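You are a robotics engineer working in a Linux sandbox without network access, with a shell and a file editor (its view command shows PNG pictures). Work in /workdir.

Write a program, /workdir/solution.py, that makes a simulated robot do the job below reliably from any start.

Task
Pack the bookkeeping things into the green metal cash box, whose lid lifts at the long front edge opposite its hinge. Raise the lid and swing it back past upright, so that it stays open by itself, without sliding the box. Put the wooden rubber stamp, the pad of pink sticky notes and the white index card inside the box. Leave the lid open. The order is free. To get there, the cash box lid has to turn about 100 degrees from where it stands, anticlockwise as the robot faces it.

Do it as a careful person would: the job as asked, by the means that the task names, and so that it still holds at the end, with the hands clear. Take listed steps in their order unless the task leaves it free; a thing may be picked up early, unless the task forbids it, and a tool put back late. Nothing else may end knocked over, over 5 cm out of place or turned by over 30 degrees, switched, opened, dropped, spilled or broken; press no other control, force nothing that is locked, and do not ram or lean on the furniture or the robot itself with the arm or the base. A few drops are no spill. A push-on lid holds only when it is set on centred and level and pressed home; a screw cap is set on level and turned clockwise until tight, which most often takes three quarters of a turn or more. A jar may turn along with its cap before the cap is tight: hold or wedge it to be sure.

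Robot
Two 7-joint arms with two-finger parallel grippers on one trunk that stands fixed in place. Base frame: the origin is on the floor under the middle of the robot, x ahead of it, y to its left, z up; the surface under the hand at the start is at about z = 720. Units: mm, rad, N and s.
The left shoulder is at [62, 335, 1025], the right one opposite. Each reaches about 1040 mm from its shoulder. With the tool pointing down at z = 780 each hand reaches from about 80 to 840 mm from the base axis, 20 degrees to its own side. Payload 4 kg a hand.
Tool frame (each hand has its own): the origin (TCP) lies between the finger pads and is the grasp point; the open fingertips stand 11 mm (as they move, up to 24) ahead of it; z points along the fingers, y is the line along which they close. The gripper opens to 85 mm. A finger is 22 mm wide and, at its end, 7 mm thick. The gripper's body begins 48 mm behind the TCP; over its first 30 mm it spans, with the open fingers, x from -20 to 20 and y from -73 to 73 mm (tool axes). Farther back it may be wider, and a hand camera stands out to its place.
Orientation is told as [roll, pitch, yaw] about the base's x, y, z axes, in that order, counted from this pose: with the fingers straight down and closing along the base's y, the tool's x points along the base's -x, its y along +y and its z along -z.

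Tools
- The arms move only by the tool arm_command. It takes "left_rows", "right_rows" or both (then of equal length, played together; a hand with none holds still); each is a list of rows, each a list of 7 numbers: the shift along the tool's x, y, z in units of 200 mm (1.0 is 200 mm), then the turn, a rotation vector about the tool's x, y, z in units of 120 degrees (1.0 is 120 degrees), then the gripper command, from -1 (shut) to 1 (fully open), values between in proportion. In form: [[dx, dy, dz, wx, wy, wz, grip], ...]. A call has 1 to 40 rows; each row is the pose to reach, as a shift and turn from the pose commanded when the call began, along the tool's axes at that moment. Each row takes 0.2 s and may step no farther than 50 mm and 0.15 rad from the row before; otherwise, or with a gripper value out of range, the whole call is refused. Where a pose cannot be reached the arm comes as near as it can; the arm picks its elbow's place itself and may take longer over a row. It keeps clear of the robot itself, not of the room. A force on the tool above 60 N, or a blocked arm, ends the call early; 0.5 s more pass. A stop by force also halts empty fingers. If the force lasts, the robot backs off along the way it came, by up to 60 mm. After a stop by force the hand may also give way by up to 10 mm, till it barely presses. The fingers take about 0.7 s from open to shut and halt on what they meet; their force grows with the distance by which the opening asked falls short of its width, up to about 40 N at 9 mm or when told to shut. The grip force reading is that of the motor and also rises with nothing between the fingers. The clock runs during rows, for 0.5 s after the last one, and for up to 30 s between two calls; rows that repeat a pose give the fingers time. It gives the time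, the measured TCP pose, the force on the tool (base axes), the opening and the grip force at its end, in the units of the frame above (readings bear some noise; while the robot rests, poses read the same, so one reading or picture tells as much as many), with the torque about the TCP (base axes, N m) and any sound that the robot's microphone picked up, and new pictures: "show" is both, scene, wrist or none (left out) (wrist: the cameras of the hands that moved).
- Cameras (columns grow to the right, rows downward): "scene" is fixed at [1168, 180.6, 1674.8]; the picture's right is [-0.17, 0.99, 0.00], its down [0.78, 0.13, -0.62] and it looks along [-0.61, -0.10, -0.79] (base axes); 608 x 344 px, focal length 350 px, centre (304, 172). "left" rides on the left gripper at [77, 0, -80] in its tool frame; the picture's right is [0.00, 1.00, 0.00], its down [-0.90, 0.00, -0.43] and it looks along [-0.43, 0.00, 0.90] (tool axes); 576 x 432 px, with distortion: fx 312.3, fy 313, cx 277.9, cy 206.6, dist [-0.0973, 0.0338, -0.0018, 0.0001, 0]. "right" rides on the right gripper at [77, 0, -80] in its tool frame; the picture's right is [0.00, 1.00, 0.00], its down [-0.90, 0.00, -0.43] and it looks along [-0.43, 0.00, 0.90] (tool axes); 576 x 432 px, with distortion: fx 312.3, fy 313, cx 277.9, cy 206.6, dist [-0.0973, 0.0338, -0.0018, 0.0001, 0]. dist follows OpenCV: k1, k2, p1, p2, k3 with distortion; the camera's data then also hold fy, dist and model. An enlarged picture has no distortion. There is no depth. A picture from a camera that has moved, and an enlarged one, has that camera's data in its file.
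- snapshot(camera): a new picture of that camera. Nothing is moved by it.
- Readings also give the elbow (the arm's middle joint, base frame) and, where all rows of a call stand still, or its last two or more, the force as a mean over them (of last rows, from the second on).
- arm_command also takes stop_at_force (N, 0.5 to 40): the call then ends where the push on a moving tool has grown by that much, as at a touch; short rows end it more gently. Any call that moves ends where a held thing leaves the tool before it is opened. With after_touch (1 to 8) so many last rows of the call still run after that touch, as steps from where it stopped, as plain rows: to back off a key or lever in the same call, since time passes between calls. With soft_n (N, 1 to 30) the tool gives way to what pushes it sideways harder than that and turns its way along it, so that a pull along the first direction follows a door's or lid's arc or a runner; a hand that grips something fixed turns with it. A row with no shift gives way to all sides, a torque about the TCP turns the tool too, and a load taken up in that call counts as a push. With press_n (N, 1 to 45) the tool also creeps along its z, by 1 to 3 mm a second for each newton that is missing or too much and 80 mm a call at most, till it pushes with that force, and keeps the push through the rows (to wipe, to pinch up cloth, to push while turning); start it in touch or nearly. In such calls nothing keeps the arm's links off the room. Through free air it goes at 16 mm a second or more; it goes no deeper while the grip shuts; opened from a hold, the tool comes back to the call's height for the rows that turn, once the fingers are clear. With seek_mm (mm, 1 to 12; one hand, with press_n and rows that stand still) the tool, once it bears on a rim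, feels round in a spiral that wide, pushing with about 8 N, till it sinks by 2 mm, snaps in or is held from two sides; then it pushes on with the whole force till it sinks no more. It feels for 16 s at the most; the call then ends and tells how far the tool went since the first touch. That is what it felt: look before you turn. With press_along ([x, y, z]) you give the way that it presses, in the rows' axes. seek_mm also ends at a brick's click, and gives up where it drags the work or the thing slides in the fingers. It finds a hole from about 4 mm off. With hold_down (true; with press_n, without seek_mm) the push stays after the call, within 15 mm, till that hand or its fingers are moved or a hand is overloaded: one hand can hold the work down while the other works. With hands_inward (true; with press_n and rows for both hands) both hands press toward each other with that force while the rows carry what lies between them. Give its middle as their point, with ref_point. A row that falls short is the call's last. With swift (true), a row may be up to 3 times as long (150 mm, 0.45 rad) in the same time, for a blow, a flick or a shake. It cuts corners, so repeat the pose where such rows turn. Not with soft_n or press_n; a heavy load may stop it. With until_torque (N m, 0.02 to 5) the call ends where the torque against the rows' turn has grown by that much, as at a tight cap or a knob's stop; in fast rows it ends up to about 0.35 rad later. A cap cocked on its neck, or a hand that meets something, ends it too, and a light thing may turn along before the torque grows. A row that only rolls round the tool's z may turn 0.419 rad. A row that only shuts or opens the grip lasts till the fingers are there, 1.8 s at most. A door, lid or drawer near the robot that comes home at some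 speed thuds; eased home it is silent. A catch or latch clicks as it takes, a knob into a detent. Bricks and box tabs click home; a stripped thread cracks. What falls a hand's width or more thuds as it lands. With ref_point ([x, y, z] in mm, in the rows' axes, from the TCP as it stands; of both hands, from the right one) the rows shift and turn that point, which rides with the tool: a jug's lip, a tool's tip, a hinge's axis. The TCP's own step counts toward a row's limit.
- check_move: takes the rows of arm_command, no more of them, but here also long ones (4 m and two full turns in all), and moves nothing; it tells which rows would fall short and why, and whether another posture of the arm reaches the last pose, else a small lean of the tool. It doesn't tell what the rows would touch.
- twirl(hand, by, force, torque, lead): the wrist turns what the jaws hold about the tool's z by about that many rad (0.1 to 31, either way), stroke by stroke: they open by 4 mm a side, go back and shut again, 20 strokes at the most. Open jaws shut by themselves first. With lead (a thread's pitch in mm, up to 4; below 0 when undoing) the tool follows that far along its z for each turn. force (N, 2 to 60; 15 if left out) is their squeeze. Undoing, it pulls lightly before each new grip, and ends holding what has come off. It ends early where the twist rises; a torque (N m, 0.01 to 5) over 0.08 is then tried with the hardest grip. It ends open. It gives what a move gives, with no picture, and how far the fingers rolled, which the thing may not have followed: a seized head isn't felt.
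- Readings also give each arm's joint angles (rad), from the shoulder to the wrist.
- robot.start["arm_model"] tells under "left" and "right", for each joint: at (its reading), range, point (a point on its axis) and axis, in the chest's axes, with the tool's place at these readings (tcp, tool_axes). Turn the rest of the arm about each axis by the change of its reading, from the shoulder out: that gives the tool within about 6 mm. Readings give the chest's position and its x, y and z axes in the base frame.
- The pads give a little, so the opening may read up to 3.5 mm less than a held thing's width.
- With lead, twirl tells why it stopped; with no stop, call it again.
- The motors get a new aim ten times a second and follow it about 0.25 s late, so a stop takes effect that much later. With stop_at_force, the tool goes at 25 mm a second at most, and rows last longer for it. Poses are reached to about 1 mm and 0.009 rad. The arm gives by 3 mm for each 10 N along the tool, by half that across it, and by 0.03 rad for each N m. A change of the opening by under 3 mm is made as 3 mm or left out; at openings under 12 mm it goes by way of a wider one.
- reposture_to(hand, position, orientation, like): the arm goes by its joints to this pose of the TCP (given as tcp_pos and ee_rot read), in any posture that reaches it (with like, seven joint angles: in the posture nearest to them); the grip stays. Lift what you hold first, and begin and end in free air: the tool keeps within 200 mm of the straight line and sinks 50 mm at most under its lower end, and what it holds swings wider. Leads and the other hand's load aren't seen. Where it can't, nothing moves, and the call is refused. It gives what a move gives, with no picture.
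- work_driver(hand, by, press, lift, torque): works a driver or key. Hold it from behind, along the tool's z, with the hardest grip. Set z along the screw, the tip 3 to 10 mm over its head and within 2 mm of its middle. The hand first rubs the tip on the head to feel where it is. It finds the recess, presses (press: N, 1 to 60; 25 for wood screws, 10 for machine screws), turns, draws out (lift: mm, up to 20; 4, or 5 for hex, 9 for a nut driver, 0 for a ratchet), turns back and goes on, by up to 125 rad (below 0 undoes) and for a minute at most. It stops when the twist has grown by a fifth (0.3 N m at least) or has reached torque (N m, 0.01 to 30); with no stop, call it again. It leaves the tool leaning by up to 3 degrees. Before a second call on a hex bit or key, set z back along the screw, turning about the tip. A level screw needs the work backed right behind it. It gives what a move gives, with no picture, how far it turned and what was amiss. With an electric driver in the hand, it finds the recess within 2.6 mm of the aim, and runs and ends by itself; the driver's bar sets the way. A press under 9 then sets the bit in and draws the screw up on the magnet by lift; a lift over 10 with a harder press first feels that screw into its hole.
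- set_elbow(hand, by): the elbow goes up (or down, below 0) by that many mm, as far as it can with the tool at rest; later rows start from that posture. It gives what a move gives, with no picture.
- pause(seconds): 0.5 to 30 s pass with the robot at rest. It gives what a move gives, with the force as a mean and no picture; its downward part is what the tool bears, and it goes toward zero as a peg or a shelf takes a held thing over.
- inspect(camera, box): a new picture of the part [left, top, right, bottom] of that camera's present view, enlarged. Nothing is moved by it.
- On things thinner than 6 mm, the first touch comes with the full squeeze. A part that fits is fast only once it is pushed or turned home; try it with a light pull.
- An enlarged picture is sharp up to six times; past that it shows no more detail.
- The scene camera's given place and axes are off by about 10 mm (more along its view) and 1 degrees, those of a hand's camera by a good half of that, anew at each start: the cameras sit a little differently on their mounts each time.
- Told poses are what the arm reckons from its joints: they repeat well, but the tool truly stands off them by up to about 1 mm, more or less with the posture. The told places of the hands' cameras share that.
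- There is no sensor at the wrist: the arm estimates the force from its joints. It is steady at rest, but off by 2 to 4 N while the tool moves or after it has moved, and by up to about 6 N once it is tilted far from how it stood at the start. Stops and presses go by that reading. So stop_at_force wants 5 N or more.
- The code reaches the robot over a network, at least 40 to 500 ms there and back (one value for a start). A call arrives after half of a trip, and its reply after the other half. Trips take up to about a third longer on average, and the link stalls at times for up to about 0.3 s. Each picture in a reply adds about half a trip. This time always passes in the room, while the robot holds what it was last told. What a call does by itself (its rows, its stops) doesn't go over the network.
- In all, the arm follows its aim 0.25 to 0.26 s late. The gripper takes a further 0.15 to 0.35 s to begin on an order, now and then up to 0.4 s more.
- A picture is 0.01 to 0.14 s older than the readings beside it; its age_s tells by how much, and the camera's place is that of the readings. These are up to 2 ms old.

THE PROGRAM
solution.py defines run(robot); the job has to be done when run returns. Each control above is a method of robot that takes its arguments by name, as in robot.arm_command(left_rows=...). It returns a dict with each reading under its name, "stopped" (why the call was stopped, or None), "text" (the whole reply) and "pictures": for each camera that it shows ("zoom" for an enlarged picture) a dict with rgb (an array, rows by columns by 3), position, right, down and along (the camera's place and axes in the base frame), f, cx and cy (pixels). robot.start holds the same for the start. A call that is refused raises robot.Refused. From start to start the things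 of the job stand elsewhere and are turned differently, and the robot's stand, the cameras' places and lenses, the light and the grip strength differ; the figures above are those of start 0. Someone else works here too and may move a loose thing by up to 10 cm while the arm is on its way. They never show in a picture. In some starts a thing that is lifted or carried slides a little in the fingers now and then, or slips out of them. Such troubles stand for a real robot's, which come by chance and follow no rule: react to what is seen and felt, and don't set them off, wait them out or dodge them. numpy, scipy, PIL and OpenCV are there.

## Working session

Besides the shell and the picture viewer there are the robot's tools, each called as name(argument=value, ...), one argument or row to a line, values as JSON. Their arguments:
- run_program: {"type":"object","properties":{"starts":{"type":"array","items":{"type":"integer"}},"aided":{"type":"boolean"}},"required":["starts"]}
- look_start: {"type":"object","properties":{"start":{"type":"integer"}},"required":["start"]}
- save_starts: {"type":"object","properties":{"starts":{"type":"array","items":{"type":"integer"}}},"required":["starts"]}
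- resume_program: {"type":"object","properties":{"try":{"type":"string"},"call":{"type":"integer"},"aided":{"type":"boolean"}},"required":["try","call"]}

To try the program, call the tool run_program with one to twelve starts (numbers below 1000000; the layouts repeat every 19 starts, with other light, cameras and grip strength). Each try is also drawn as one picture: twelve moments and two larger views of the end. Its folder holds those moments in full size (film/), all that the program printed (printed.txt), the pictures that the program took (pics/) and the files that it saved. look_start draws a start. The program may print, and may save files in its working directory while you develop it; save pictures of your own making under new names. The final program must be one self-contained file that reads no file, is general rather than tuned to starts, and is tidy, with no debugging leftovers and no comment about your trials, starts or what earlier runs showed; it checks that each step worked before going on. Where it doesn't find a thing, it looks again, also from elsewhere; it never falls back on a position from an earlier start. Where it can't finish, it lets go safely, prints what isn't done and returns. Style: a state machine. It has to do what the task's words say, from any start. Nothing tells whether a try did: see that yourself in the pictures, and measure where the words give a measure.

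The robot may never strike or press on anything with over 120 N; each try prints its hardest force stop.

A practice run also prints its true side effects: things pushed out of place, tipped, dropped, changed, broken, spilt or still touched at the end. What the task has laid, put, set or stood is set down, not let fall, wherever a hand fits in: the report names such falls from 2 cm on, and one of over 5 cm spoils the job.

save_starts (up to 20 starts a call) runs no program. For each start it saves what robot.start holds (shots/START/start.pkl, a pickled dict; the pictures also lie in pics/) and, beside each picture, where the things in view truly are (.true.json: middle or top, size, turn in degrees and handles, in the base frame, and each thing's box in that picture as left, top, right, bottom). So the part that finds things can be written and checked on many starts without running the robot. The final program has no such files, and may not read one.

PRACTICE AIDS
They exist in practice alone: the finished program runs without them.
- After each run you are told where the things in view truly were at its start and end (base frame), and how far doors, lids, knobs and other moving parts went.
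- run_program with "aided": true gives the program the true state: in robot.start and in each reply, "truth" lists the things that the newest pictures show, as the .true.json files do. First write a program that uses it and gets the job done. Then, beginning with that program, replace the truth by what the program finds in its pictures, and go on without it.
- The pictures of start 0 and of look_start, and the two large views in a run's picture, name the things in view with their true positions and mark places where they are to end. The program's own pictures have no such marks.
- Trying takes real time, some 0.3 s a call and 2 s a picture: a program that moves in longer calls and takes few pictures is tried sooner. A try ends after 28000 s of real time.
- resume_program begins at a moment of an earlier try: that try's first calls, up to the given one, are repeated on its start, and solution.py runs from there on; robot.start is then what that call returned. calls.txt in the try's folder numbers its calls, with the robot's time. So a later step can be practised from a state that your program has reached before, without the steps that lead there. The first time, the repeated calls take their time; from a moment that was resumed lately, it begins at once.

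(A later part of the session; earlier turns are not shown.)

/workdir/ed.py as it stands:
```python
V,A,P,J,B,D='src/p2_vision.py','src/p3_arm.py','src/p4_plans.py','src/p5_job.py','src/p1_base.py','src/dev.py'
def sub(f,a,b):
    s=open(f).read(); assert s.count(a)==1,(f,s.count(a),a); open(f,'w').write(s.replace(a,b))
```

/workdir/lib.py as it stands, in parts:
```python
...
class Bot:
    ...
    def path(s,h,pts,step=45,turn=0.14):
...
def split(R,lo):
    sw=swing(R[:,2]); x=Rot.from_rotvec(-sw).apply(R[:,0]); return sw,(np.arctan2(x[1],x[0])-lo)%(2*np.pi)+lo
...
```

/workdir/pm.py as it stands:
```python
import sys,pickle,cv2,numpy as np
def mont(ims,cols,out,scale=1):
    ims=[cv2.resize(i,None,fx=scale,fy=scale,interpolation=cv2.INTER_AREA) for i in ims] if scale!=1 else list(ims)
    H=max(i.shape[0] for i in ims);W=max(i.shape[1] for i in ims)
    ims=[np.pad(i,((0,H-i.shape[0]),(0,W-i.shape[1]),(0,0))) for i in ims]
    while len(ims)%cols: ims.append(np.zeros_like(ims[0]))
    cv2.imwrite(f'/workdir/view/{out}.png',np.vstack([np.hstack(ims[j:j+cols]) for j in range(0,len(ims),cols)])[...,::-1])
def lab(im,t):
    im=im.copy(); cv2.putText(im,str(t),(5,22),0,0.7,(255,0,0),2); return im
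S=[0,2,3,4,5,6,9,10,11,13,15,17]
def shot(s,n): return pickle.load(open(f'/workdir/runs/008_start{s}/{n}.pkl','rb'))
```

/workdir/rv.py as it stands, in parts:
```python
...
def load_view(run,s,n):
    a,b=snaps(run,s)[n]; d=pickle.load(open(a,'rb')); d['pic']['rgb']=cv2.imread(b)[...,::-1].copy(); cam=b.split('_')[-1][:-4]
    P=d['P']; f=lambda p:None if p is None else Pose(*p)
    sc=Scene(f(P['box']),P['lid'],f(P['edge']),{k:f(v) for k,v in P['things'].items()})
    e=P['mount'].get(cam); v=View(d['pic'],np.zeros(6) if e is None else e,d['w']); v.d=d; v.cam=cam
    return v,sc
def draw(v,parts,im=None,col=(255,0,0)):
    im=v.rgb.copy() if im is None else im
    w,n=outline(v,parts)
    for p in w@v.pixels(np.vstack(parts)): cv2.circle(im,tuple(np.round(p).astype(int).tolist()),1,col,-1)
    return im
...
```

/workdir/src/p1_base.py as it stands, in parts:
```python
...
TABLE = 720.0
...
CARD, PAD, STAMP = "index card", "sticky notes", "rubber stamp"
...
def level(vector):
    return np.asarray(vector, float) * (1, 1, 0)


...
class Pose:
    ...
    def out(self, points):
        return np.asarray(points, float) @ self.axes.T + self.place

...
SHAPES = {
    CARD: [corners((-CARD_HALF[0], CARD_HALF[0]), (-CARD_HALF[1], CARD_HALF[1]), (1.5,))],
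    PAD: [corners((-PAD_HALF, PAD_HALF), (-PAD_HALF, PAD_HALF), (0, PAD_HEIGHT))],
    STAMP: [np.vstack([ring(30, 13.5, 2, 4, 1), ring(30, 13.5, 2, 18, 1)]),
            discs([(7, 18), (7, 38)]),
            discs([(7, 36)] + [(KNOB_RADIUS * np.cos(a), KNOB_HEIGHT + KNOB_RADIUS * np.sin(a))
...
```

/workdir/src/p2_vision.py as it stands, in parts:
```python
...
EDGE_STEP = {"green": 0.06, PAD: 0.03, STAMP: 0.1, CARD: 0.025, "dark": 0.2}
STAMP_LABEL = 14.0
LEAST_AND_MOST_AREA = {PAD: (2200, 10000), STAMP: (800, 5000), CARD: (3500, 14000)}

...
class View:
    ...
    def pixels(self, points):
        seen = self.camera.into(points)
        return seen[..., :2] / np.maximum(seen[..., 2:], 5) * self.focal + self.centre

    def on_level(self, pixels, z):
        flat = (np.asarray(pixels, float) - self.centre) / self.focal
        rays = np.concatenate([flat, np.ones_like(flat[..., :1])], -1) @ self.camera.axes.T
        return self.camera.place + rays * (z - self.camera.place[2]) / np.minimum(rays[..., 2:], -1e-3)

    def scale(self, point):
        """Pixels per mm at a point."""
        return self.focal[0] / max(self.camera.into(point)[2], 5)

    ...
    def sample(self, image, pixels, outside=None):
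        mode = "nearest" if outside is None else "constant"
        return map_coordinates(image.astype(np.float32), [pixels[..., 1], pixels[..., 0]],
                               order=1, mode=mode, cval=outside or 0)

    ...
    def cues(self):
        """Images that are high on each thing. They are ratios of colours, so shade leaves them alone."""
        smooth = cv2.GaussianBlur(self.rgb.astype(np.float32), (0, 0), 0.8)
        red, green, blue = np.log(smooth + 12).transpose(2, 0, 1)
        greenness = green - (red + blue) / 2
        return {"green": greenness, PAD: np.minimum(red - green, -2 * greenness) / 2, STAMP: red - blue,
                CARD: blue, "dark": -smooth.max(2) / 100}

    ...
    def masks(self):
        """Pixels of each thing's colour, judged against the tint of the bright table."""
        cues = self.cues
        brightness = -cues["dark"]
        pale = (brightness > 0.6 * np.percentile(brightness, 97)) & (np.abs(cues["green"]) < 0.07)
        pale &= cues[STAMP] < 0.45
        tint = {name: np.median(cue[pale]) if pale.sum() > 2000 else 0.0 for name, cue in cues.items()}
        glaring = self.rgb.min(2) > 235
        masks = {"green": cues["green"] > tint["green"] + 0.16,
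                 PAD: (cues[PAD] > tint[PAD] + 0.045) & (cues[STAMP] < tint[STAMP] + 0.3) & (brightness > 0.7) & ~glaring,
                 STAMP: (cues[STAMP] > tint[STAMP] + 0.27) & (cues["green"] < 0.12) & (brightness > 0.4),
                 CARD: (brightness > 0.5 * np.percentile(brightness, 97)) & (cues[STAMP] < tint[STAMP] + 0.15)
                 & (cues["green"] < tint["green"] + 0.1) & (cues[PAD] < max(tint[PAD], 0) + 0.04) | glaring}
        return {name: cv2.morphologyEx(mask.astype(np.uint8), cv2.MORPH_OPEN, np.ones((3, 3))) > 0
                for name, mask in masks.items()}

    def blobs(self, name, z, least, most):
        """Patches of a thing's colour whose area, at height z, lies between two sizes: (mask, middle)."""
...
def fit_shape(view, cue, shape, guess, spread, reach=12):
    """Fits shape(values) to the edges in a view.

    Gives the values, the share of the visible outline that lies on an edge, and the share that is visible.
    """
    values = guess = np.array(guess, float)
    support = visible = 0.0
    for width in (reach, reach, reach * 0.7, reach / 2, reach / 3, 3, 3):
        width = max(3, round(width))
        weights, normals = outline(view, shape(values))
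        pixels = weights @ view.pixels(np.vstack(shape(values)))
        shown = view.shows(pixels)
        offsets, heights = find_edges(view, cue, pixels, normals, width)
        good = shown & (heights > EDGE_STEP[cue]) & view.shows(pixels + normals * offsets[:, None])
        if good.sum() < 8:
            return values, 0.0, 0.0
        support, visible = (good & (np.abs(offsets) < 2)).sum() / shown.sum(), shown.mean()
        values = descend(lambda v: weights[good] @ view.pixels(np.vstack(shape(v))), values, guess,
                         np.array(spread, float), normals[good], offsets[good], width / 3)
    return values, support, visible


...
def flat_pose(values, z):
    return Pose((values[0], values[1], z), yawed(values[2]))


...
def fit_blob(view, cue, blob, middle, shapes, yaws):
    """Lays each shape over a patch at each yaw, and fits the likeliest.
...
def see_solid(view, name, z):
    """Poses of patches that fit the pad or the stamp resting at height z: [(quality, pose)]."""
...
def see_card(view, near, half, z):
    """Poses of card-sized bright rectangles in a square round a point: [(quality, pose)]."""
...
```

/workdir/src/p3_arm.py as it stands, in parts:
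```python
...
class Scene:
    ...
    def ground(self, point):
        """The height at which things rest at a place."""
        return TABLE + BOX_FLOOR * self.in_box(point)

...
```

View /workdir/view/a.png

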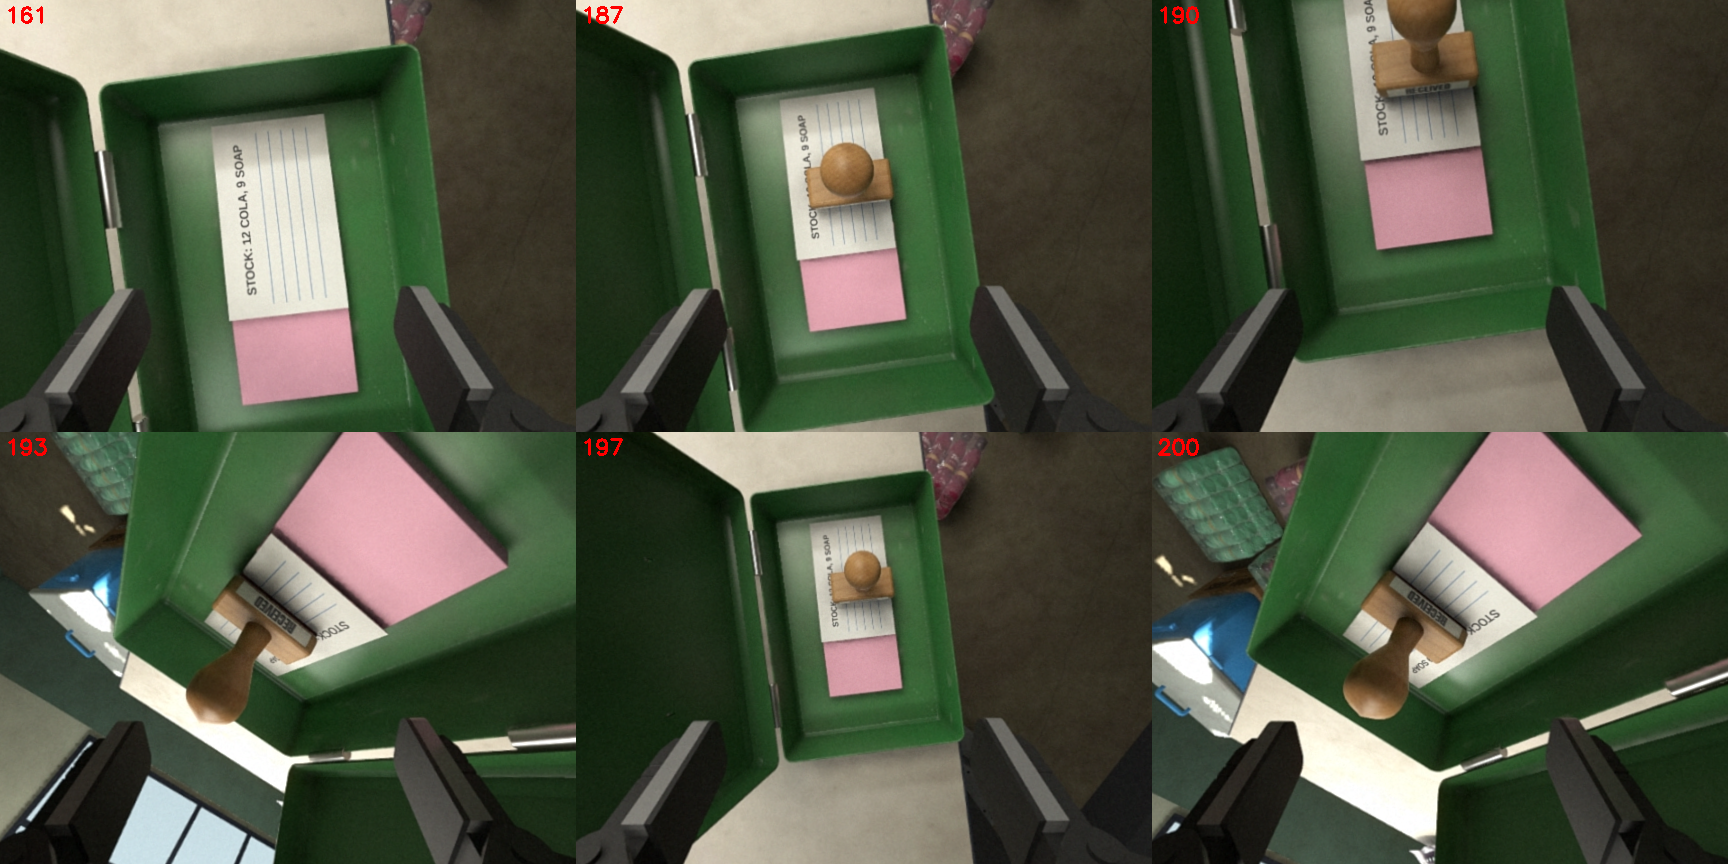

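```bash
cd /workdir; cat > evp.py <<'E'
# evaluates a detector over all logged left pictures, against the logged truth
from rv import *
import re,ast,multiprocessing as mp
cv2.setNumThreads(1)
name={'pad':PAD,'stamp':STAMP,'card':CARD}[sys.argv[1]]; tag=sys.argv[2]
jobs=[]
for d in sorted(glob.glob('runs/0*_start*')):
    run,s=os.path.basename(d).split('_start')
    if int(run)<int(sys.argv[3] if len(sys.argv)>3 else 12) or not os.path.exists(d+'/log.txt'): continue
    for l in open(d+'/log.txt'):
        m=re.match(r'  #(\d+) snap left (.*)',l)
        if m:
            for t in ast.literal_eval(m[2]):
                if t[0]==name[:10] and t[3] is not None and t[3]<3 and t[1][2]<{PAD:732,STAMP:766,CARD:727}[name]: jobs.append((run,s,int(m[1]),t))
def f(j):
    run,s,n,t=j
    try: v,sc=load_view(run,s,n)
    except Exception as e: return None
    c=np.array(t[1],float); p=v.pixels(c)
    if not(60<p[0]<516 and 50<p[1]<330) or np.linalg.norm(c-v.camera.place)>450: return None
    z=sc.ground(c) if sc.box is not None else TABLE
    r=see_card(v,c,60,z) if name==CARD else see_solid(v,name,z)
    if not r: return (run,s,n,0,99,0)
    q,pose=r[0]; return (run,s,n,round(float(q),2),round(float(np.linalg.norm(level(pose.place-c))),1),len(r))
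with mp.Pool(os.cpu_count()) as P: R=[r for r in P.map(f,jobs) if r]
pickle.dump(R,open(f'view/ev_{sys.argv[1]}_{tag}.pkl','wb'))
print(len(R),'missed',[r[:3] for r in R if r[3]==0]); print('weak/off',[r for r in R if 0<r[3]<0.75 or 5<r[4]<99 or r[5]>1])
E
nproc; time python3 evp.py pad old
python3 - <<'E'
from ed import *
sub(V,'''                 PAD: (cues[PAD] > tint[PAD] + 0.045) & (cues[STAMP] < tint[STAMP] + 0.3) & (brightness > 0.7) & ~glaring,
''','''                 PAD: (cues[PAD] > max(tint[PAD] + 0.045, 0.004)) & (cues[STAMP] < tint[STAMP] + 0.3)
                 & (brightness > 0.7),
''')
E
python3 evp.py pad new
```

```text
2
247 missed [('012', '1', 97), ('012', '1', 120), ('012', '1', 122), ('012', '2', 6), ('013', '2', 6), ('013', '3', 106), ('013', '3', 108), ('013', '3', 110), ('013', '3', 112), ('013', '5', 7), ('013', '6', 6), ('013', '6', 29), ('017', '2', 10), ('017', '5', 10), ('017', '5', 54), ('017', '5', 58), ('017', '5', 61), ('017', '5', 67), ('017', '5', 73), ('017', '5', 100), ('017', '5', 104), ('017', '5', 108), ('017', '5', 121), ('017', '5', 236), ('017', '5', 263), ('017', '5', 266), ('017', '5', 269), ('017', '5', 272), ('017', '6', 9), ('017', '6', 12), ('017', '6', 34), ('017', '6', 44), ('017', '6', 54), ('017', '6', 155), ('017', '6', 188)]
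weak/off [('012', '0', 6, 0.74, 3.7, 1), ('012', '1', 6, 0.71, 10.7, 1), ('012', '1', 116, 0.65, 1.7, 1), ('012', '1', 118, 0.6, 0.4, 1), ('013', '2', 136, 0.74, 1.5, 1), ('013', '2', 140, 0.72, 1.2, 1), ('013', '2', 142, 0.74, 1.6, 1), ('013', '3', 7, 0.6, 12.2, 1), ('013', '3', 86, 0.62, 0.7, 1), ('017', '2', 187, 0.69, 1.4, 1), ('017', '2', 190, 0.7, 1.3, 1), ('017', '2', 193, 0.74, 1.0, 1), ('017', '2', 197, 0.7, 2.0, 1), ('017', '2', 200, 0.71, 0.8, 1), ('017', '2', 203, 0.7, 2.3, 1), ('017', '2', 206, 0.74, 17.9, 1), ('017', '2', 235, 0.69, 1.4, 1), ('017', '2', 242, 0.72, 2.1, 1), ('017', '2', 245, 0.73, 17.6, 1), ('017', '2', 275, 0.7, 2.0, 1), ('017', '2', 279, 0.74, 17.8, 1), ('017', '2', 308, 0.7, 2.0, 1), ('017', '2', 311, 0.73, 18.0, 1), ('017', '2', 338, 0.7, 2.1, 1), ('017', '2', 341, 0.73, 17.7, 1), ('017', '2', 372, 0.7, 2.2, 1), ('017', '2', 375, 0.73, 17.7, 1), ('017', '2', 405, 0.69, 1.2, 1), ('017', '2', 408, 0.69, 1.2, 1), ('017', '2', 414, 0.7, 1.3, 1), ('017', '2', 417, 0.69, 1.4, 1), ('017', '4', 33, 0.6, 0.5, 1), ('017', '5', 80, 0.71, 1.2, 1), ('017', '5', 128, 0.62, 1.5, 1), ('017', '6', 51, 0.66, 0.5, 1), ('017', '6', 182, 0.63, 0.4, 1), ('017', '6', 185, 0.62, 1.3, 1), ('017', '6', 191, 0.63, 0.4, 1)]
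247 missed [('012', '1', 97), ('012', '1', 120), ('012', '1', 122), ('012', '2', 6), ('013', '2', 6), ('013', '3', 106), ('013', '3', 108), ('013', '3', 110), ('013', '3', 112), ('013', '5', 7), ('013', '6', 6), ('017', '2', 10), ('017', '5', 10), ('017', '5', 54), ('017', '5', 58), ('017', '5', 61), ('017', '5', 67), ('017', '5', 73), ('017', '5', 100), ('017', '5', 104), ('017', '5', 108), ('017', '5', 121), ('017', '5', 236), ('017', '5', 263), ('017', '5', 266), ('017', '5', 269), ('017', '5', 272), ('017', '6', 9), ('017', '6', 155), ('017', '6', 188)]
weak/off [('012', '0', 6, 0.74, 3.7, 1), ('012', '1', 6, 0.71, 10.7, 1), ('012', '1', 116, 0.65, 1.7, 1), ('012', '1', 118, 0.6, 0.4, 1), ('013', '2', 136, 0.74, 1.5, 1), ('013', '2', 140, 0.72, 1.2, 1), ('013', '2', 142, 0.74, 1.6, 1), ('013', '3', 7, 0.6, 12.2, 1), ('013', '3', 86, 0.62, 0.7, 1), ('013', '6', 29, 0.7, 0.3, 1), ('017', '2', 187, 0.69, 1.4, 1), ('017', '2', 190, 0.7, 1.3, 1), ('017', '2', 193, 0.74, 1.0, 1), ('017', '2', 197, 0.7, 2.0, 1), ('017', '2', 200, 0.71, 0.8, 1), ('017', '2', 203, 0.7, 2.3, 1), ('017', '2', 206, 0.74, 17.9, 1), ('017', '2', 235, 0.69, 1.4, 1), ('017', '2', 242, 0.72, 2.1, 1), ('017', '2', 245, 0.73, 17.6, 1), ('017', '2', 275, 0.7, 2.0, 1), ('017', '2', 279, 0.74, 17.8, 1), ('017', '2', 308, 0.7, 2.0, 1), ('017', '2', 311, 0.73, 18.0, 1), ('017', '2', 338, 0.7, 2.1, 1), ('017', '2', 341, 0.73, 17.7, 1), ('017', '2', 372, 0.7, 2.2, 1), ('017', '2', 375, 0.73, 17.7, 1), ('017', '2', 405, 0.69, 1.2, 1), ('017', '2', 408, 0.69, 1.2, 1), ('017', '2', 414, 0.7, 1.3, 1), ('017', '2', 417, 0.69, 1.4, 1), ('017', '5', 80, 0.71, 1.2, 1), ('017', '5', 128, 0.6, 1.5, 1), ('017', '6', 12, 0.68, 1.9, 1), ('017', '6', 34, 0.72, 1.0, 1), ('017', '6', 44, 0.73, 1.4, 1), ('017', '6', 182, 0.63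, 0.4, 1), ('017', '6', 185, 0.62, 1.3, 1), ('017', '6', 191, 0.63, 0.4, 1)]
real	0m16.043s
user	0m28.500s
sys	0m0.998s
```

```bash
cd /workdir; rm -f view/a.png; python3 rv.py 4 017:2:10 017:5:10,54,58,67,100,236,128 017:6:9,155,188 013:3:7; python3 lg.py 017 5 0 140 s | grep -v "check stop" | cut -c1-150 | head -100
```

```text
STATE find_box None 
 #2 snap right  T:lid [518,-189,796],-0,None T:stamp [567,228,759],-156,0 T:pad [546,7,725],-95,0 T:card [747,331,721],102,0 T:box [520,-187,746],-45,
 fit_mount [-6.5 -4.9 -13.3 0.2 -0.3 -0 ]
 track_box (0.45,[518.1,-186.5,720,44.9],-0.0)
 #4 snap right 
 track_box (0.83,[519.8,-187.1,720,45 ],-0.0)
 #7 snap right 
 track_box (0.77,[521.6,-185.8,720,44.5],-0.0)
 track_box (0.11,[524.4,-182.2,720,45.7],101.0)
STATE survey None 
 #10 snap left 
 fit_mount [1.9 2.1 13.3 0.2 0.2 0.2]
 see_solid pad [(0.98,[545.4,6.6,720,85.1],1.0)]
 see_solid stamp []
 #11 snap scene 
 see_solid stamp [(0.92,[567.4,219.4,720,23.6],1.0)]
 #14 snap left 
 see_solid stamp [(0.96,[566.8,228.4,720,-155 ],1.0)]
 see_table_edge [446.1 156.3 720 134.8]
 #18 snap left 
 see_table_edge [550.5 264 720 134.9]
STATE find_parking pad 
 #19 snap scene 
 see_card [(1,[746.7,319.8,720,101.4],1.0)]
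 #22 snap left 
 see_card [(1,[747,331.7,720,101.7],1.0)]
 see_table_edge [683.2 395.6 720 134.9]
 #26 snap left 
 #29 snap left 
STATE locate pad 
 #32 snap left 
 see_solid pad [(0.95,[546.3,7.5,720,-5.1],1.0)]
STATE grasp pad 
 #35 snap left 
 see_solid pad [(0.99,[545.9,7.6,720,-4.9],1.0)]
 #39 snap left 
 see_solid pad [(0.99,[545.9,7.6,720,-4.9],1.0)]
 #42 arm_ l n=8 stop_at [547.2,8.3,738.1] F [1.1,0.1,0.2] w 85.3 0.1
STATE set_down pad 
 #48 arm_ l n=1 stop_at [674.6,52.5,751.3] F [0.7,1.2,0.4] w 76.0 20.3
 #49 arm_ l n=12 stop_at [675.6,51,738.9] F [-1.2,-0.3,0.7] w 76.0 21.1 stopped in row 11 (left hand): the force on the tool changed by as much as was
STATE check pad 
 #54 snap left  T:pad [676,53,725],135,0
 see_solid pad []
 see_colour_in_box pad None
 #55 snap scene 
 see_solid pad [(0.91,[674.9,44.6,720,44.9],1.0)]
 #58 snap left 
 see_solid pad []
 see_colour_in_box pad None
 #61 snap left 
 see_solid pad []
 see_colour_in_box pad None
 #64 snap left 
 see_solid pad []
 see_colour_in_box pad None
 #67 snap left 
 see_solid pad []
 see_colour_in_box pad None
 #70 snap left 
 see_solid pad [(0.98,[675.8,54.2,720,45.2],1.0)]
 #73 snap left 
 see_solid pad []
 see_colour_in_box pad None
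 #77 snap left 
 see_solid pad [(0.81,[676.2,53.2,720,44.3],1.0)]
 #80 snap left 
 see_solid pad [(0.71,[675.3,54,720,45.1],1.0)]
STATE open_lid pad 
 #85 snap right 
 track_box (0.69,[519.8,-186.8,720,45.1],-0.0)
 #96 snap right  T:lid [612,-95,854],105,None
 track_box (0.24,[519.8,-187.1,720,45.5],-0.0)
 track_box (0.68,[520.8,-185.8,720,45.4],105.0)
STATE locate pad 
 #100 snap left 
 see_solid pad []
 see_colour_in_box pad None
 #101 snap scene 
 see_solid pad [(0.92,[674.8,44.7,720,45.9],1.0)]
 #104 snap left 
 see_solid pad []
 see_colour_in_box pad None
 #108 snap left 
 see_solid pad []
 see_colour_in_box pad None
 #112 snap left 
 see_solid pad []
 see_colour_in_box pad None
 #115 snap left 
 see_solid pad []
 see_colour_in_box pad None
 #118 snap left 
 see_solid pad [(0.91,[675.9,53.9,720,45.6],1.0)]
 #121 snap left 
 see_solid pad []
 see_colour_in_box pad None
 #124 snap left 
 see_solid pad [(0.97,[675.8,54.3,720,45.2],1.0)]
 #128 snap left 
```

View /workdir/view/a.png

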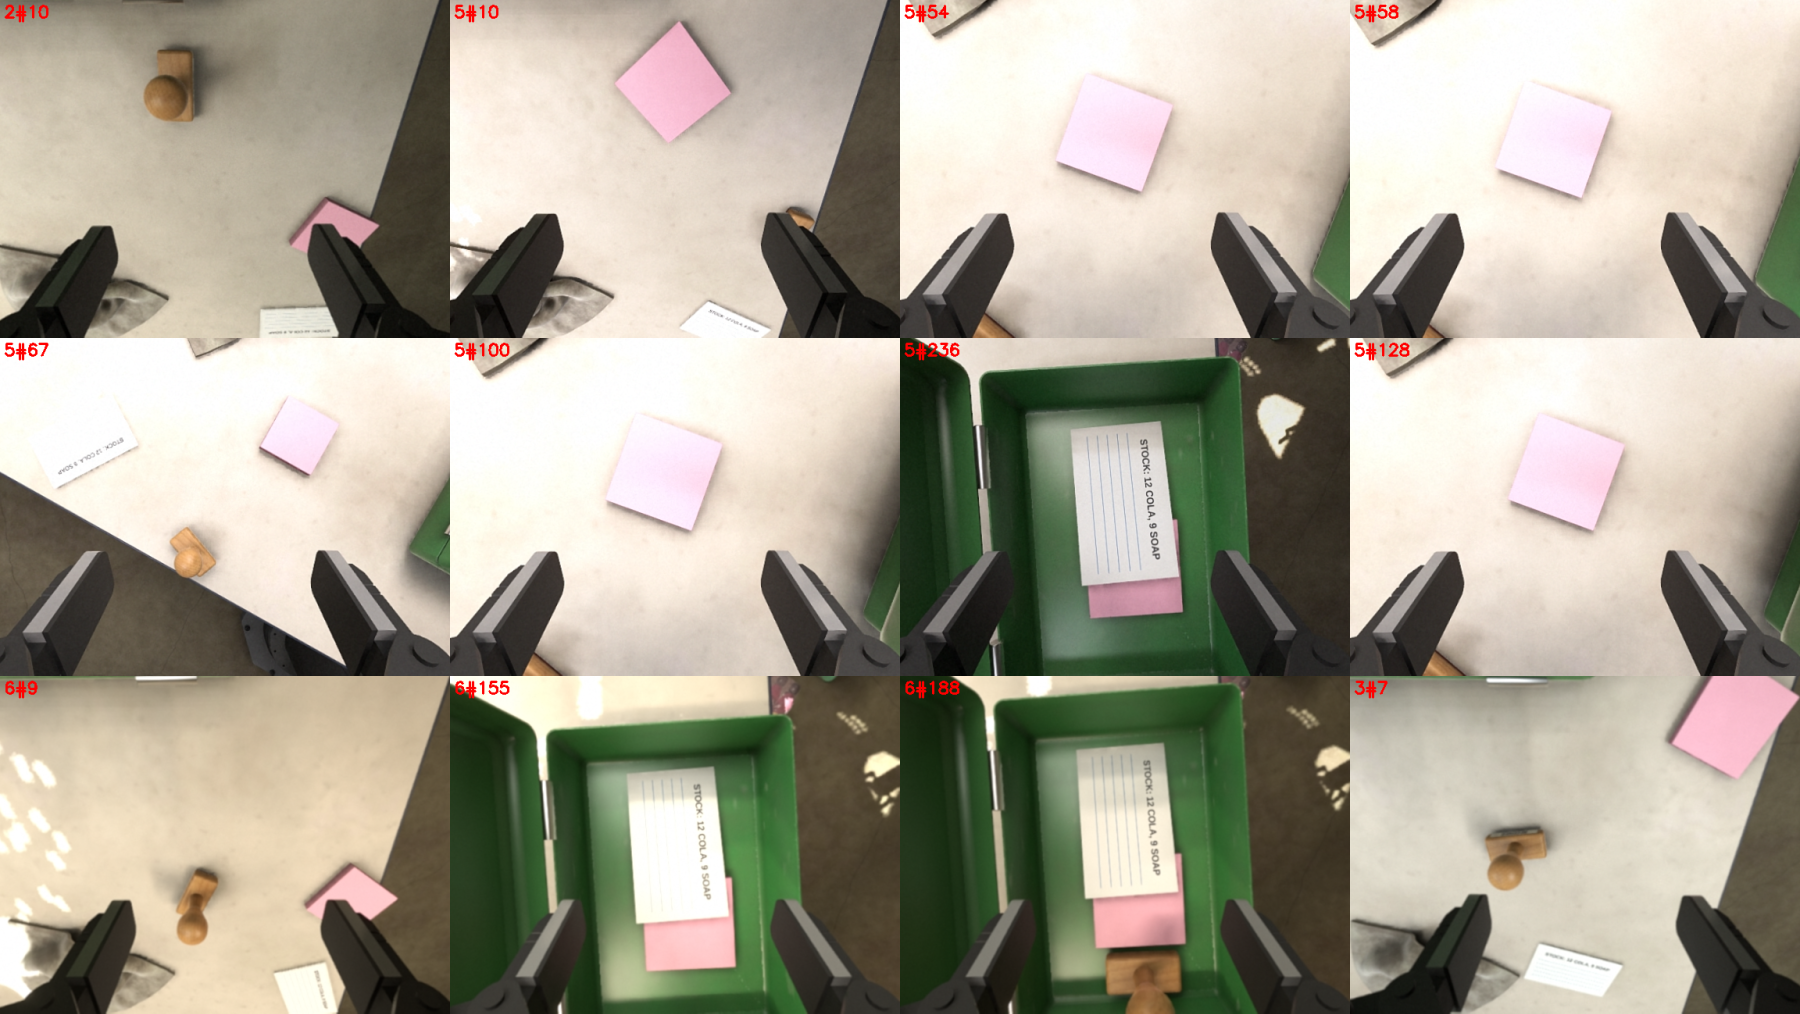

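```bash
cd /workdir; cat > t11.py <<'E'
from rv import *
v,sc=load_view('017',5,54)
for p in [(250,110),(215,195),(300,230),(330,150),(280,160),(200,100),(380,150),(400,250),(100,200),(270,330)]:
    print(p,v.rgb[p[1],p[0]],{k[:5]:round(float(c[p[1],p[0]]),3) for k,c in v.cues.items()},v.masks[PAD][p[1],p[0]])
ims=[]
for run,s,n in (('017',5,54),('017',6,34),('017',5,67)):
    v,sc=load_view(run,s,n)
    g=lambda a,lo,hi:np.dstack([np.clip((a-lo)/(hi-lo)*255,0,255).astype(np.uint8)]*3)
    ims+=[g(v.cues[PAD],-.1,.1),g(-v.cues['green'],-.1,.1),g(v.masks[PAD]*1.,0,1),g(v.cues[CARD],5.45,5.6)]
mont(ims,4,'a',.75)
E
rm -f view/a.png; python3 t11.py
```

```text
(250, 110) [255 242 255] {'green': -0.049, 'stick': 0.025, 'rubbe': 0.001, 'index': 5.585, 'dark': -2.547} False
(215, 195) [255 237 255] {'green': -0.07, 'stick': 0.035, 'rubbe': 0.0, 'index': 5.586, 'dark': -2.547} False
(300, 230) [255 231 250] {'green': -0.088, 'stick': 0.048, 'rubbe': 0.017, 'index': 5.567, 'dark': -2.54} True
(330, 150) [255 225 244] {'green': -0.096, 'stick': 0.059, 'rubbe': 0.044, 'index': 5.541, 'dark': -2.545} True
(280, 160) [255 227 246] {'green': -0.094, 'stick': 0.055, 'rubbe': 0.034, 'index': 5.552, 'dark': -2.546} True
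(200, 100) [255 255 252] {'green': 0.005, 'stick': -0.005, 'rubbe': 0.01, 'index': 5.577, 'dark': -2.55} False
(380, 150) [244 230 217] {'green': 0.002, 'stick': -0.002, 'rubbe': 0.113, 'index': 5.433, 'dark': -2.443} False
(400, 250) [239 223 208] {'green': 0.003, 'stick': -0.003, 'rubbe': 0.133, 'index': 5.388, 'dark': -2.38} False
(100, 200) [255 251 239] {'green': 0.014, 'stick': -0.014, 'rubbe': 0.06, 'index': 5.525, 'dark': -2.546} False
(270, 330) [240 227 214] {'green': 0.001, 'stick': -0.001, 'rubbe': 0.109, 'index': 5.423, 'dark': -2.408} False
```

View /workdir/view/a.png

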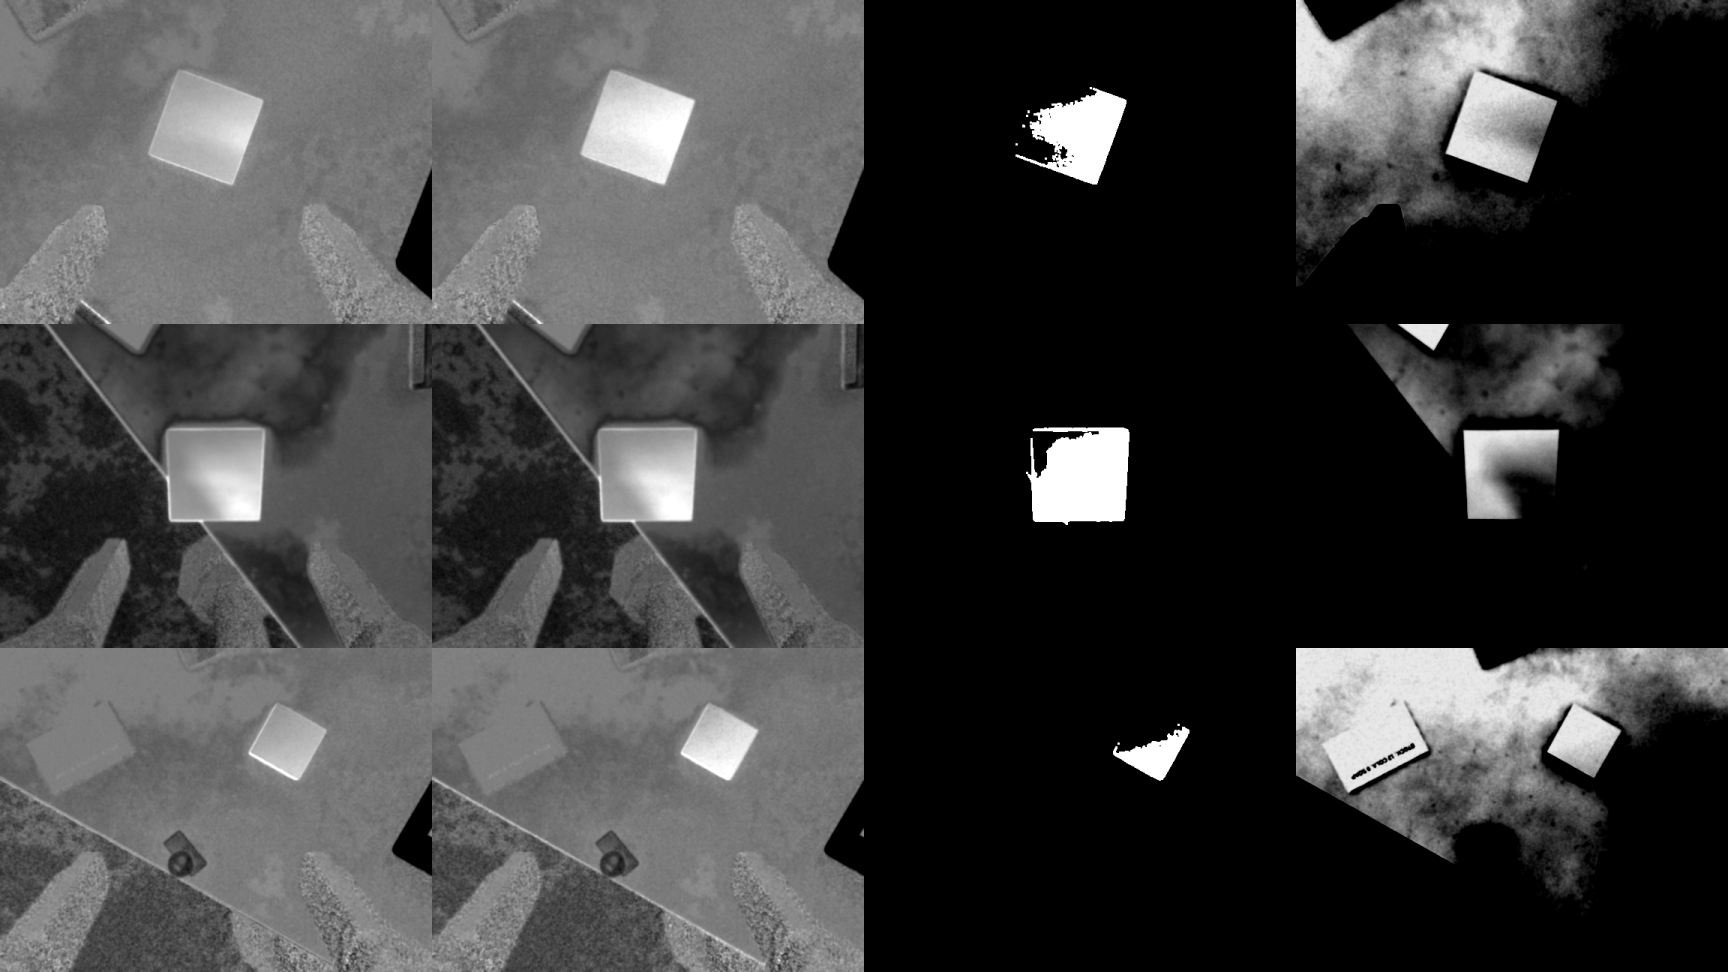

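```bash
cd /workdir; python3 evp.py card old; python3 - <<'E'
from ed import *
sub(V,'''        pale = (brightness > 0.6 * np.percentile(brightness, 97)) & (np.abs(cues["green"]) < 0.07)
        pale &= cues[STAMP] < 0.45
        tint = {name: np.median(cue[pale]) if pale.sum() > 2000 else 0.0 for name, cue in cues.items()}
        glaring = self.rgb.min(2) > 235
        masks = {"green": cues["green"] > tint["green"] + 0.16,
                 PAD: (cues[PAD] > max(tint[PAD] + 0.045, 0.004)) & (cues[STAMP] < tint[STAMP] + 0.3)
                 & (brightness > 0.7),
                 STAMP: (cues[STAMP] > tint[STAMP] + 0.27) & (cues["green"] < 0.12) & (brightness > 0.4),
                 CARD: (brightness > 0.5 * np.percentile(brightness, 97)) & (cues[STAMP] < tint[STAMP] + 0.15)
                 & (cues["green"] < tint["green"] + 0.1) & (cues[PAD] < max(tint[PAD], 0) + 0.04) | glaring}
''','''        brightest, clipped = np.percentile(brightness, 97), brightness > 2.52
        pale = (brightness > 0.6 * brightest) & ~clipped & (np.abs(cues["green"]) < 0.07) & (cues[STAMP] < 0.45)
        tint = {name: np.median(cue[pale]) if pale.sum() > 2000 else 0.0 for name, cue in cues.items()}
        pink = cues[PAD] > np.maximum(tint[PAD] + np.where(clipped, 0.012, 0.045), 0.004)
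        white = (cues[STAMP] < tint[STAMP] + 0.15) & (cues["green"] < tint["green"] + 0.1) \\
            & (cues[PAD] < max(tint[PAD], 0) + 0.04)
        masks = {"green": cues["green"] > tint["green"] + 0.16,
                 PAD: pink & (cues[STAMP] < tint[STAMP] + 0.3) & (brightness > 0.7),
                 STAMP: (cues[STAMP] > tint[STAMP] + 0.27) & (cues["green"] < 0.12) & (brightness > 0.4),
                 CARD: white & (brightness > 0.5 * brightest) | (self.rgb.min(2) > 235)}
''')
sub(V,'''        if good.sum() < 8:
            return values, 0.0, 0.0
''','''        if good.sum() < 8:
            return values, 0.0, 0.0
        shown &= good | (view.sample(view.rgb.min(2), pixels + 3 * normals) < GLARE)
''')
sub(V,'''STAMP_LABEL = 14.0
''','''GLARE = 247
STAMP_LABEL = 14.0
''')
sub(V,'''    Gives the values, the share of the visible outline that lies on an edge, and the share that is visible.
''','''    Gives the values, the share of the visible outline that lies on an edge, and the share that is visible.
    Where glare drowns an edge, the outline counts as not visible.
''')
E
python3 evp.py card new; python3 evp.py pad new;  python3 evp.py stamp new
```

```text
170 missed [('012', '1', 6), ('013', '7', 105)]
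weak/off [('012', '1', 38, 0.71, 0.4, 1), ('013', '4', 59, 0.96, 1.0, 2), ('013', '6', 87, 1.0, 0.2, 3), ('013', '6', 206, 1.0, 0.4, 3), ('013', '6', 212, 1.0, 0.1, 3), ('013', '6', 219, 1.0, 0.1, 3), ('013', '7', 130, 0.97, 1.4, 2), ('013', '7', 218, 0.97, 1.4, 2), ('013', '7', 240, 0.99, 1.3, 2), ('013', '8', 117, 1.0, 0.9, 3), ('013', '8', 140, 0.99, 0.8, 3), ('017', '4', 125, 0.98, 0.6, 3), ('017', '5', 67, 0.66, 0.9, 1), ('017', '8', 202, 0.97, 1.0, 2)]
170 missed [('012', '1', 6), ('013', '7', 105)]
weak/off [('012', '0', 86, 0.99, 1.4, 2), ('012', '1', 38, 0.71, 0.4, 1), ('013', '3', 10, 0.92, 4.5, 3), ('013', '4', 50, 0.96, 0.3, 2), ('013', '4', 59, 0.96, 1.0, 2), ('013', '4', 103, 0.96, 1.0, 2), ('013', '4', 131, 0.96, 0.9, 2), ('013', '6', 49, 0.99, 0.5, 2), ('013', '6', 51, 1.0, 0.4, 2), ('013', '6', 60, 1.0, 0.7, 2), ('013', '6', 87, 1.0, 0.2, 3), ('013', '6', 206, 1.0, 0.4, 3), ('013', '6', 212, 1.0, 0.1, 3), ('013', '6', 219, 1.0, 0.1, 3), ('013', '7', 130, 0.97, 1.4, 2), ('013', '7', 218, 0.97, 1.4, 2), ('013', '7', 240, 0.99, 1.3, 2), ('013', '8', 68, 0.99, 0.9, 2), ('013', '8', 86, 1.0, 1.0, 2), ('013', '8', 117, 1.0, 0.9, 3), ('013', '8', 140, 0.99, 0.8, 3), ('017', '4', 65, 0.96, 1.1, 2), ('017', '4', 87, 0.98, 1.1, 2), ('017', '4', 125, 0.98, 0.6, 3), ('017', '5', 70, 1.0, 1.0, 2), ('017', '5', 118, 1.0, 1.3, 2), ('017', '5', 124, 1.0, 0.9, 2), ('017', '6', 12, 0.97, 3.2, 2), ('017', '6', 89, 0.99, 0.4, 2), ('017', '8', 76, 1.0, 0.8, 2), ('017', '8', 107, 1.0, 1.4, 2), ('017', '8', 126, 1.0, 0.9, 2), ('017', '8', 202, 0.97, 1.0, 2)]
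247 missed [('012', '1', 97), ('012', '1', 120), ('012', '1', 122), ('012', '2', 6), ('013', '2', 6), ('013', '3', 106), ('013', '3', 108), ('013', '3', 110), ('013', '3', 112), ('013', '5', 7), ('013', '6', 6), ('017', '2', 10), ('017', '5', 10), ('017', '5', 54), ('017', '5', 58), ('017', '5', 61), ('017', '5', 73), ('017', '5', 100), ('017', '5', 104), ('017', '5', 108), ('017', '5', 121), ('017', '5', 236), ('017', '5', 263), ('017', '5', 266), ('017', '5', 269), ('017', '5', 272), ('017', '6', 9), ('017', '6', 155), ('017', '6', 188)]
weak/off [('012', '0', 6, 0.74, 3.7, 1), ('012', '1', 6, 0.71, 10.7, 1), ('012', '1', 116, 0.65, 1.7, 1), ('012', '1', 118, 0.6, 0.4, 1), ('013', '2', 136, 0.74, 1.5, 1), ('013', '2', 140, 0.72, 1.2, 1), ('013', '2', 142, 0.74, 1.6, 1), ('013', '3', 7, 0.6, 12.2, 1), ('013', '3', 86, 0.62, 0.7, 1), ('013', '6', 29, 0.7, 0.3, 1), ('017', '2', 187, 0.69, 1.4, 1), ('017', '2', 190, 0.7, 1.3, 1), ('017', '2', 193, 0.74, 1.0, 1), ('017', '2', 197, 0.7, 2.0, 1), ('017', '2', 200, 0.71, 0.8, 1), ('017', '2', 203, 0.7, 2.3, 1), ('017', '2', 206, 0.74, 17.9, 1), ('017', '2', 235, 0.69, 1.4, 1), ('017', '2', 242, 0.72, 2.1, 1), ('017', '2', 245, 0.73, 17.6, 1), ('017', '2', 275, 0.7, 2.0, 1), ('017', '2', 279, 0.74, 17.8, 1), ('017', '2', 308, 0.7, 2.0, 1), ('017', '2', 311, 0.73, 18.0, 1), ('017', '2', 338, 0.7, 2.1, 1), ('017', '2', 341, 0.73, 17.7, 1), ('017', '2', 372, 0.7, 2.2, 1), ('017', '2', 375, 0.73, 17.7, 1), ('017', '2', 405, 0.69, 1.2, 1), ('017', '2', 408, 0.69, 1.2, 1), ('017', '2', 414, 0.7, 1.3, 1), ('017', '2', 417, 0.69, 1.4, 1), ('017', '5', 80, 0.71, 1.2, 1), ('017', '5', 128, 0.62, 1.5, 1), ('017', '6', 12, 0.68, 1.9, 1), ('017', '6', 34, 0.72, 1.0, 1), ('017', '6', 44, 0.74, 1.4, 1), ('017', '6', 182, 0.63, 0.4, 1), ('017',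 '6', 185, 0.62, 1.3, 1), ('017', '6', 191, 0.63, 0.4, 1)]
167 missed [('013', '3', 108), ('013', '5', 7), ('017', '5', 10)]
weak/off [('012', '1', 6, 0.74, 1.9, 1), ('012', '1', 118, 0.72, 1.2, 1), ('013', '2', 6, 0.73, 5.2, 1), ('013', '2', 136, 0.69, 0.3, 1), ('013', '2', 138, 0.61, 0.5, 1), ('013', '2', 142, 0.71, 0.4, 1), ('013', '3', 7, 0.88, 7.5, 1), ('013', '3', 106, 0.71, 1.6, 1), ('013', '6', 6, 0.96, 10.8, 1), ('013', '8', 7, 0.96, 6.0, 1), ('013', '8', 30, 0.74, 1.4, 1), ('013', '9', 6, 0.88, 6.2, 1), ('017', '2', 10, 0.77, 5.1, 1), ('017', '4', 153, 0.69, 0.8, 1), ('017', '4', 156, 0.64, 0.2, 1), ('017', '5', 266, 0.71, 1.1, 1), ('017', '6', 9, 0.96, 10.7, 1), ('017', '6', 182, 0.68, 1.4, 1), ('017', '6', 185, 0.66, 1.6, 1), ('017', '6', 191, 0.63, 1.0, 1), ('017', '7', 259, 0.71, 1.4, 1), ('017', '7', 265, 0.69, 0.9, 1), ('017', '7', 274, 0.74, 1.3, 1), ('017', '8', 9, 0.95, 6.4, 1), ('017', '8', 36, 0.74, 1.3, 1), ('017', '8', 114, 0.7, 1.5, 1), ('017', '8', 195, 0.71, 1.3, 1), ('017', '8', 199, 0.65, 1.4, 1), ('017', '8', 205, 0.71, 1.4, 1)]
```

```bash
cd /workdir; cat > t13.py <<'E'
from rv import *
ims=[]
for run,s,n in [('012',0,86),('013',3,10),('013',4,59),('013',6,49),('013',6,87),('013',7,130),('013',8,117),('017',4,125),('017',5,70),('017',6,89),('017',8,76),('017',8,202)]:
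    v,sc=load_view(run,s,n); im=v.rgb.copy()
    near=v.on_level(v.centre,TABLE); z=TABLE
    r=see_card(v,near,200,z); print(run,s,n,[round(q,2) for q,p in r])
    for q,p in r: draw(v,[p.out(SHAPES[CARD][0])],im,(0,200,0) if q>.9 else (255,0,0))
    ims.append(lab(im,f'{s}#{n}'))
mont(ims,4,'a',.78)
v,sc=load_view('017',5,54)
for blob,middle in v.blobs(PAD,728,100,100000):
    sh=lambda values:[flat_pose(values,720).out(SHAPES[PAD][0])]
    print(blob.sum()/v.scale(middle)**2,fit_blob(v,PAD,blob,middle,[sh],radians(np.arange(0,90,20))),fit_shape(v,PAD,sh,(676,53,radians(45)),(5,5,.1)))
E
rm -f view/a.png; python3 t13.py
```

```text
012 0 86 [np.float64(0.99), np.float64(0.61)]
013 3 10 [np.float64(0.92), np.float64(0.67), np.float64(0.66)]
013 4 59 [np.float64(0.96), np.float64(0.61)]
013 6 49 [np.float64(0.99), np.float64(0.62)]
013 6 87 []
013 7 130 [np.float64(0.97), np.float64(0.68)]
013 8 117 [np.float64(0.79)]
017 4 125 [np.float64(0.74)]
017 5 70 [np.float64(1.0)]
017 6 89 [np.float64(0.99), np.float64(0.62)]
017 8 76 [np.float64(1.0), np.float64(0.64)]
017 8 202 [np.float64(0.75), np.float64(0.65)]
6035.993871471809 (np.float64(0.5169491525423728), 0, array([675. ,  53.9,   0.8])) (array([675. ,  53.9,   0.8]), np.float64(0.5254237288135594), np.float64(0.9915966386554622))
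```

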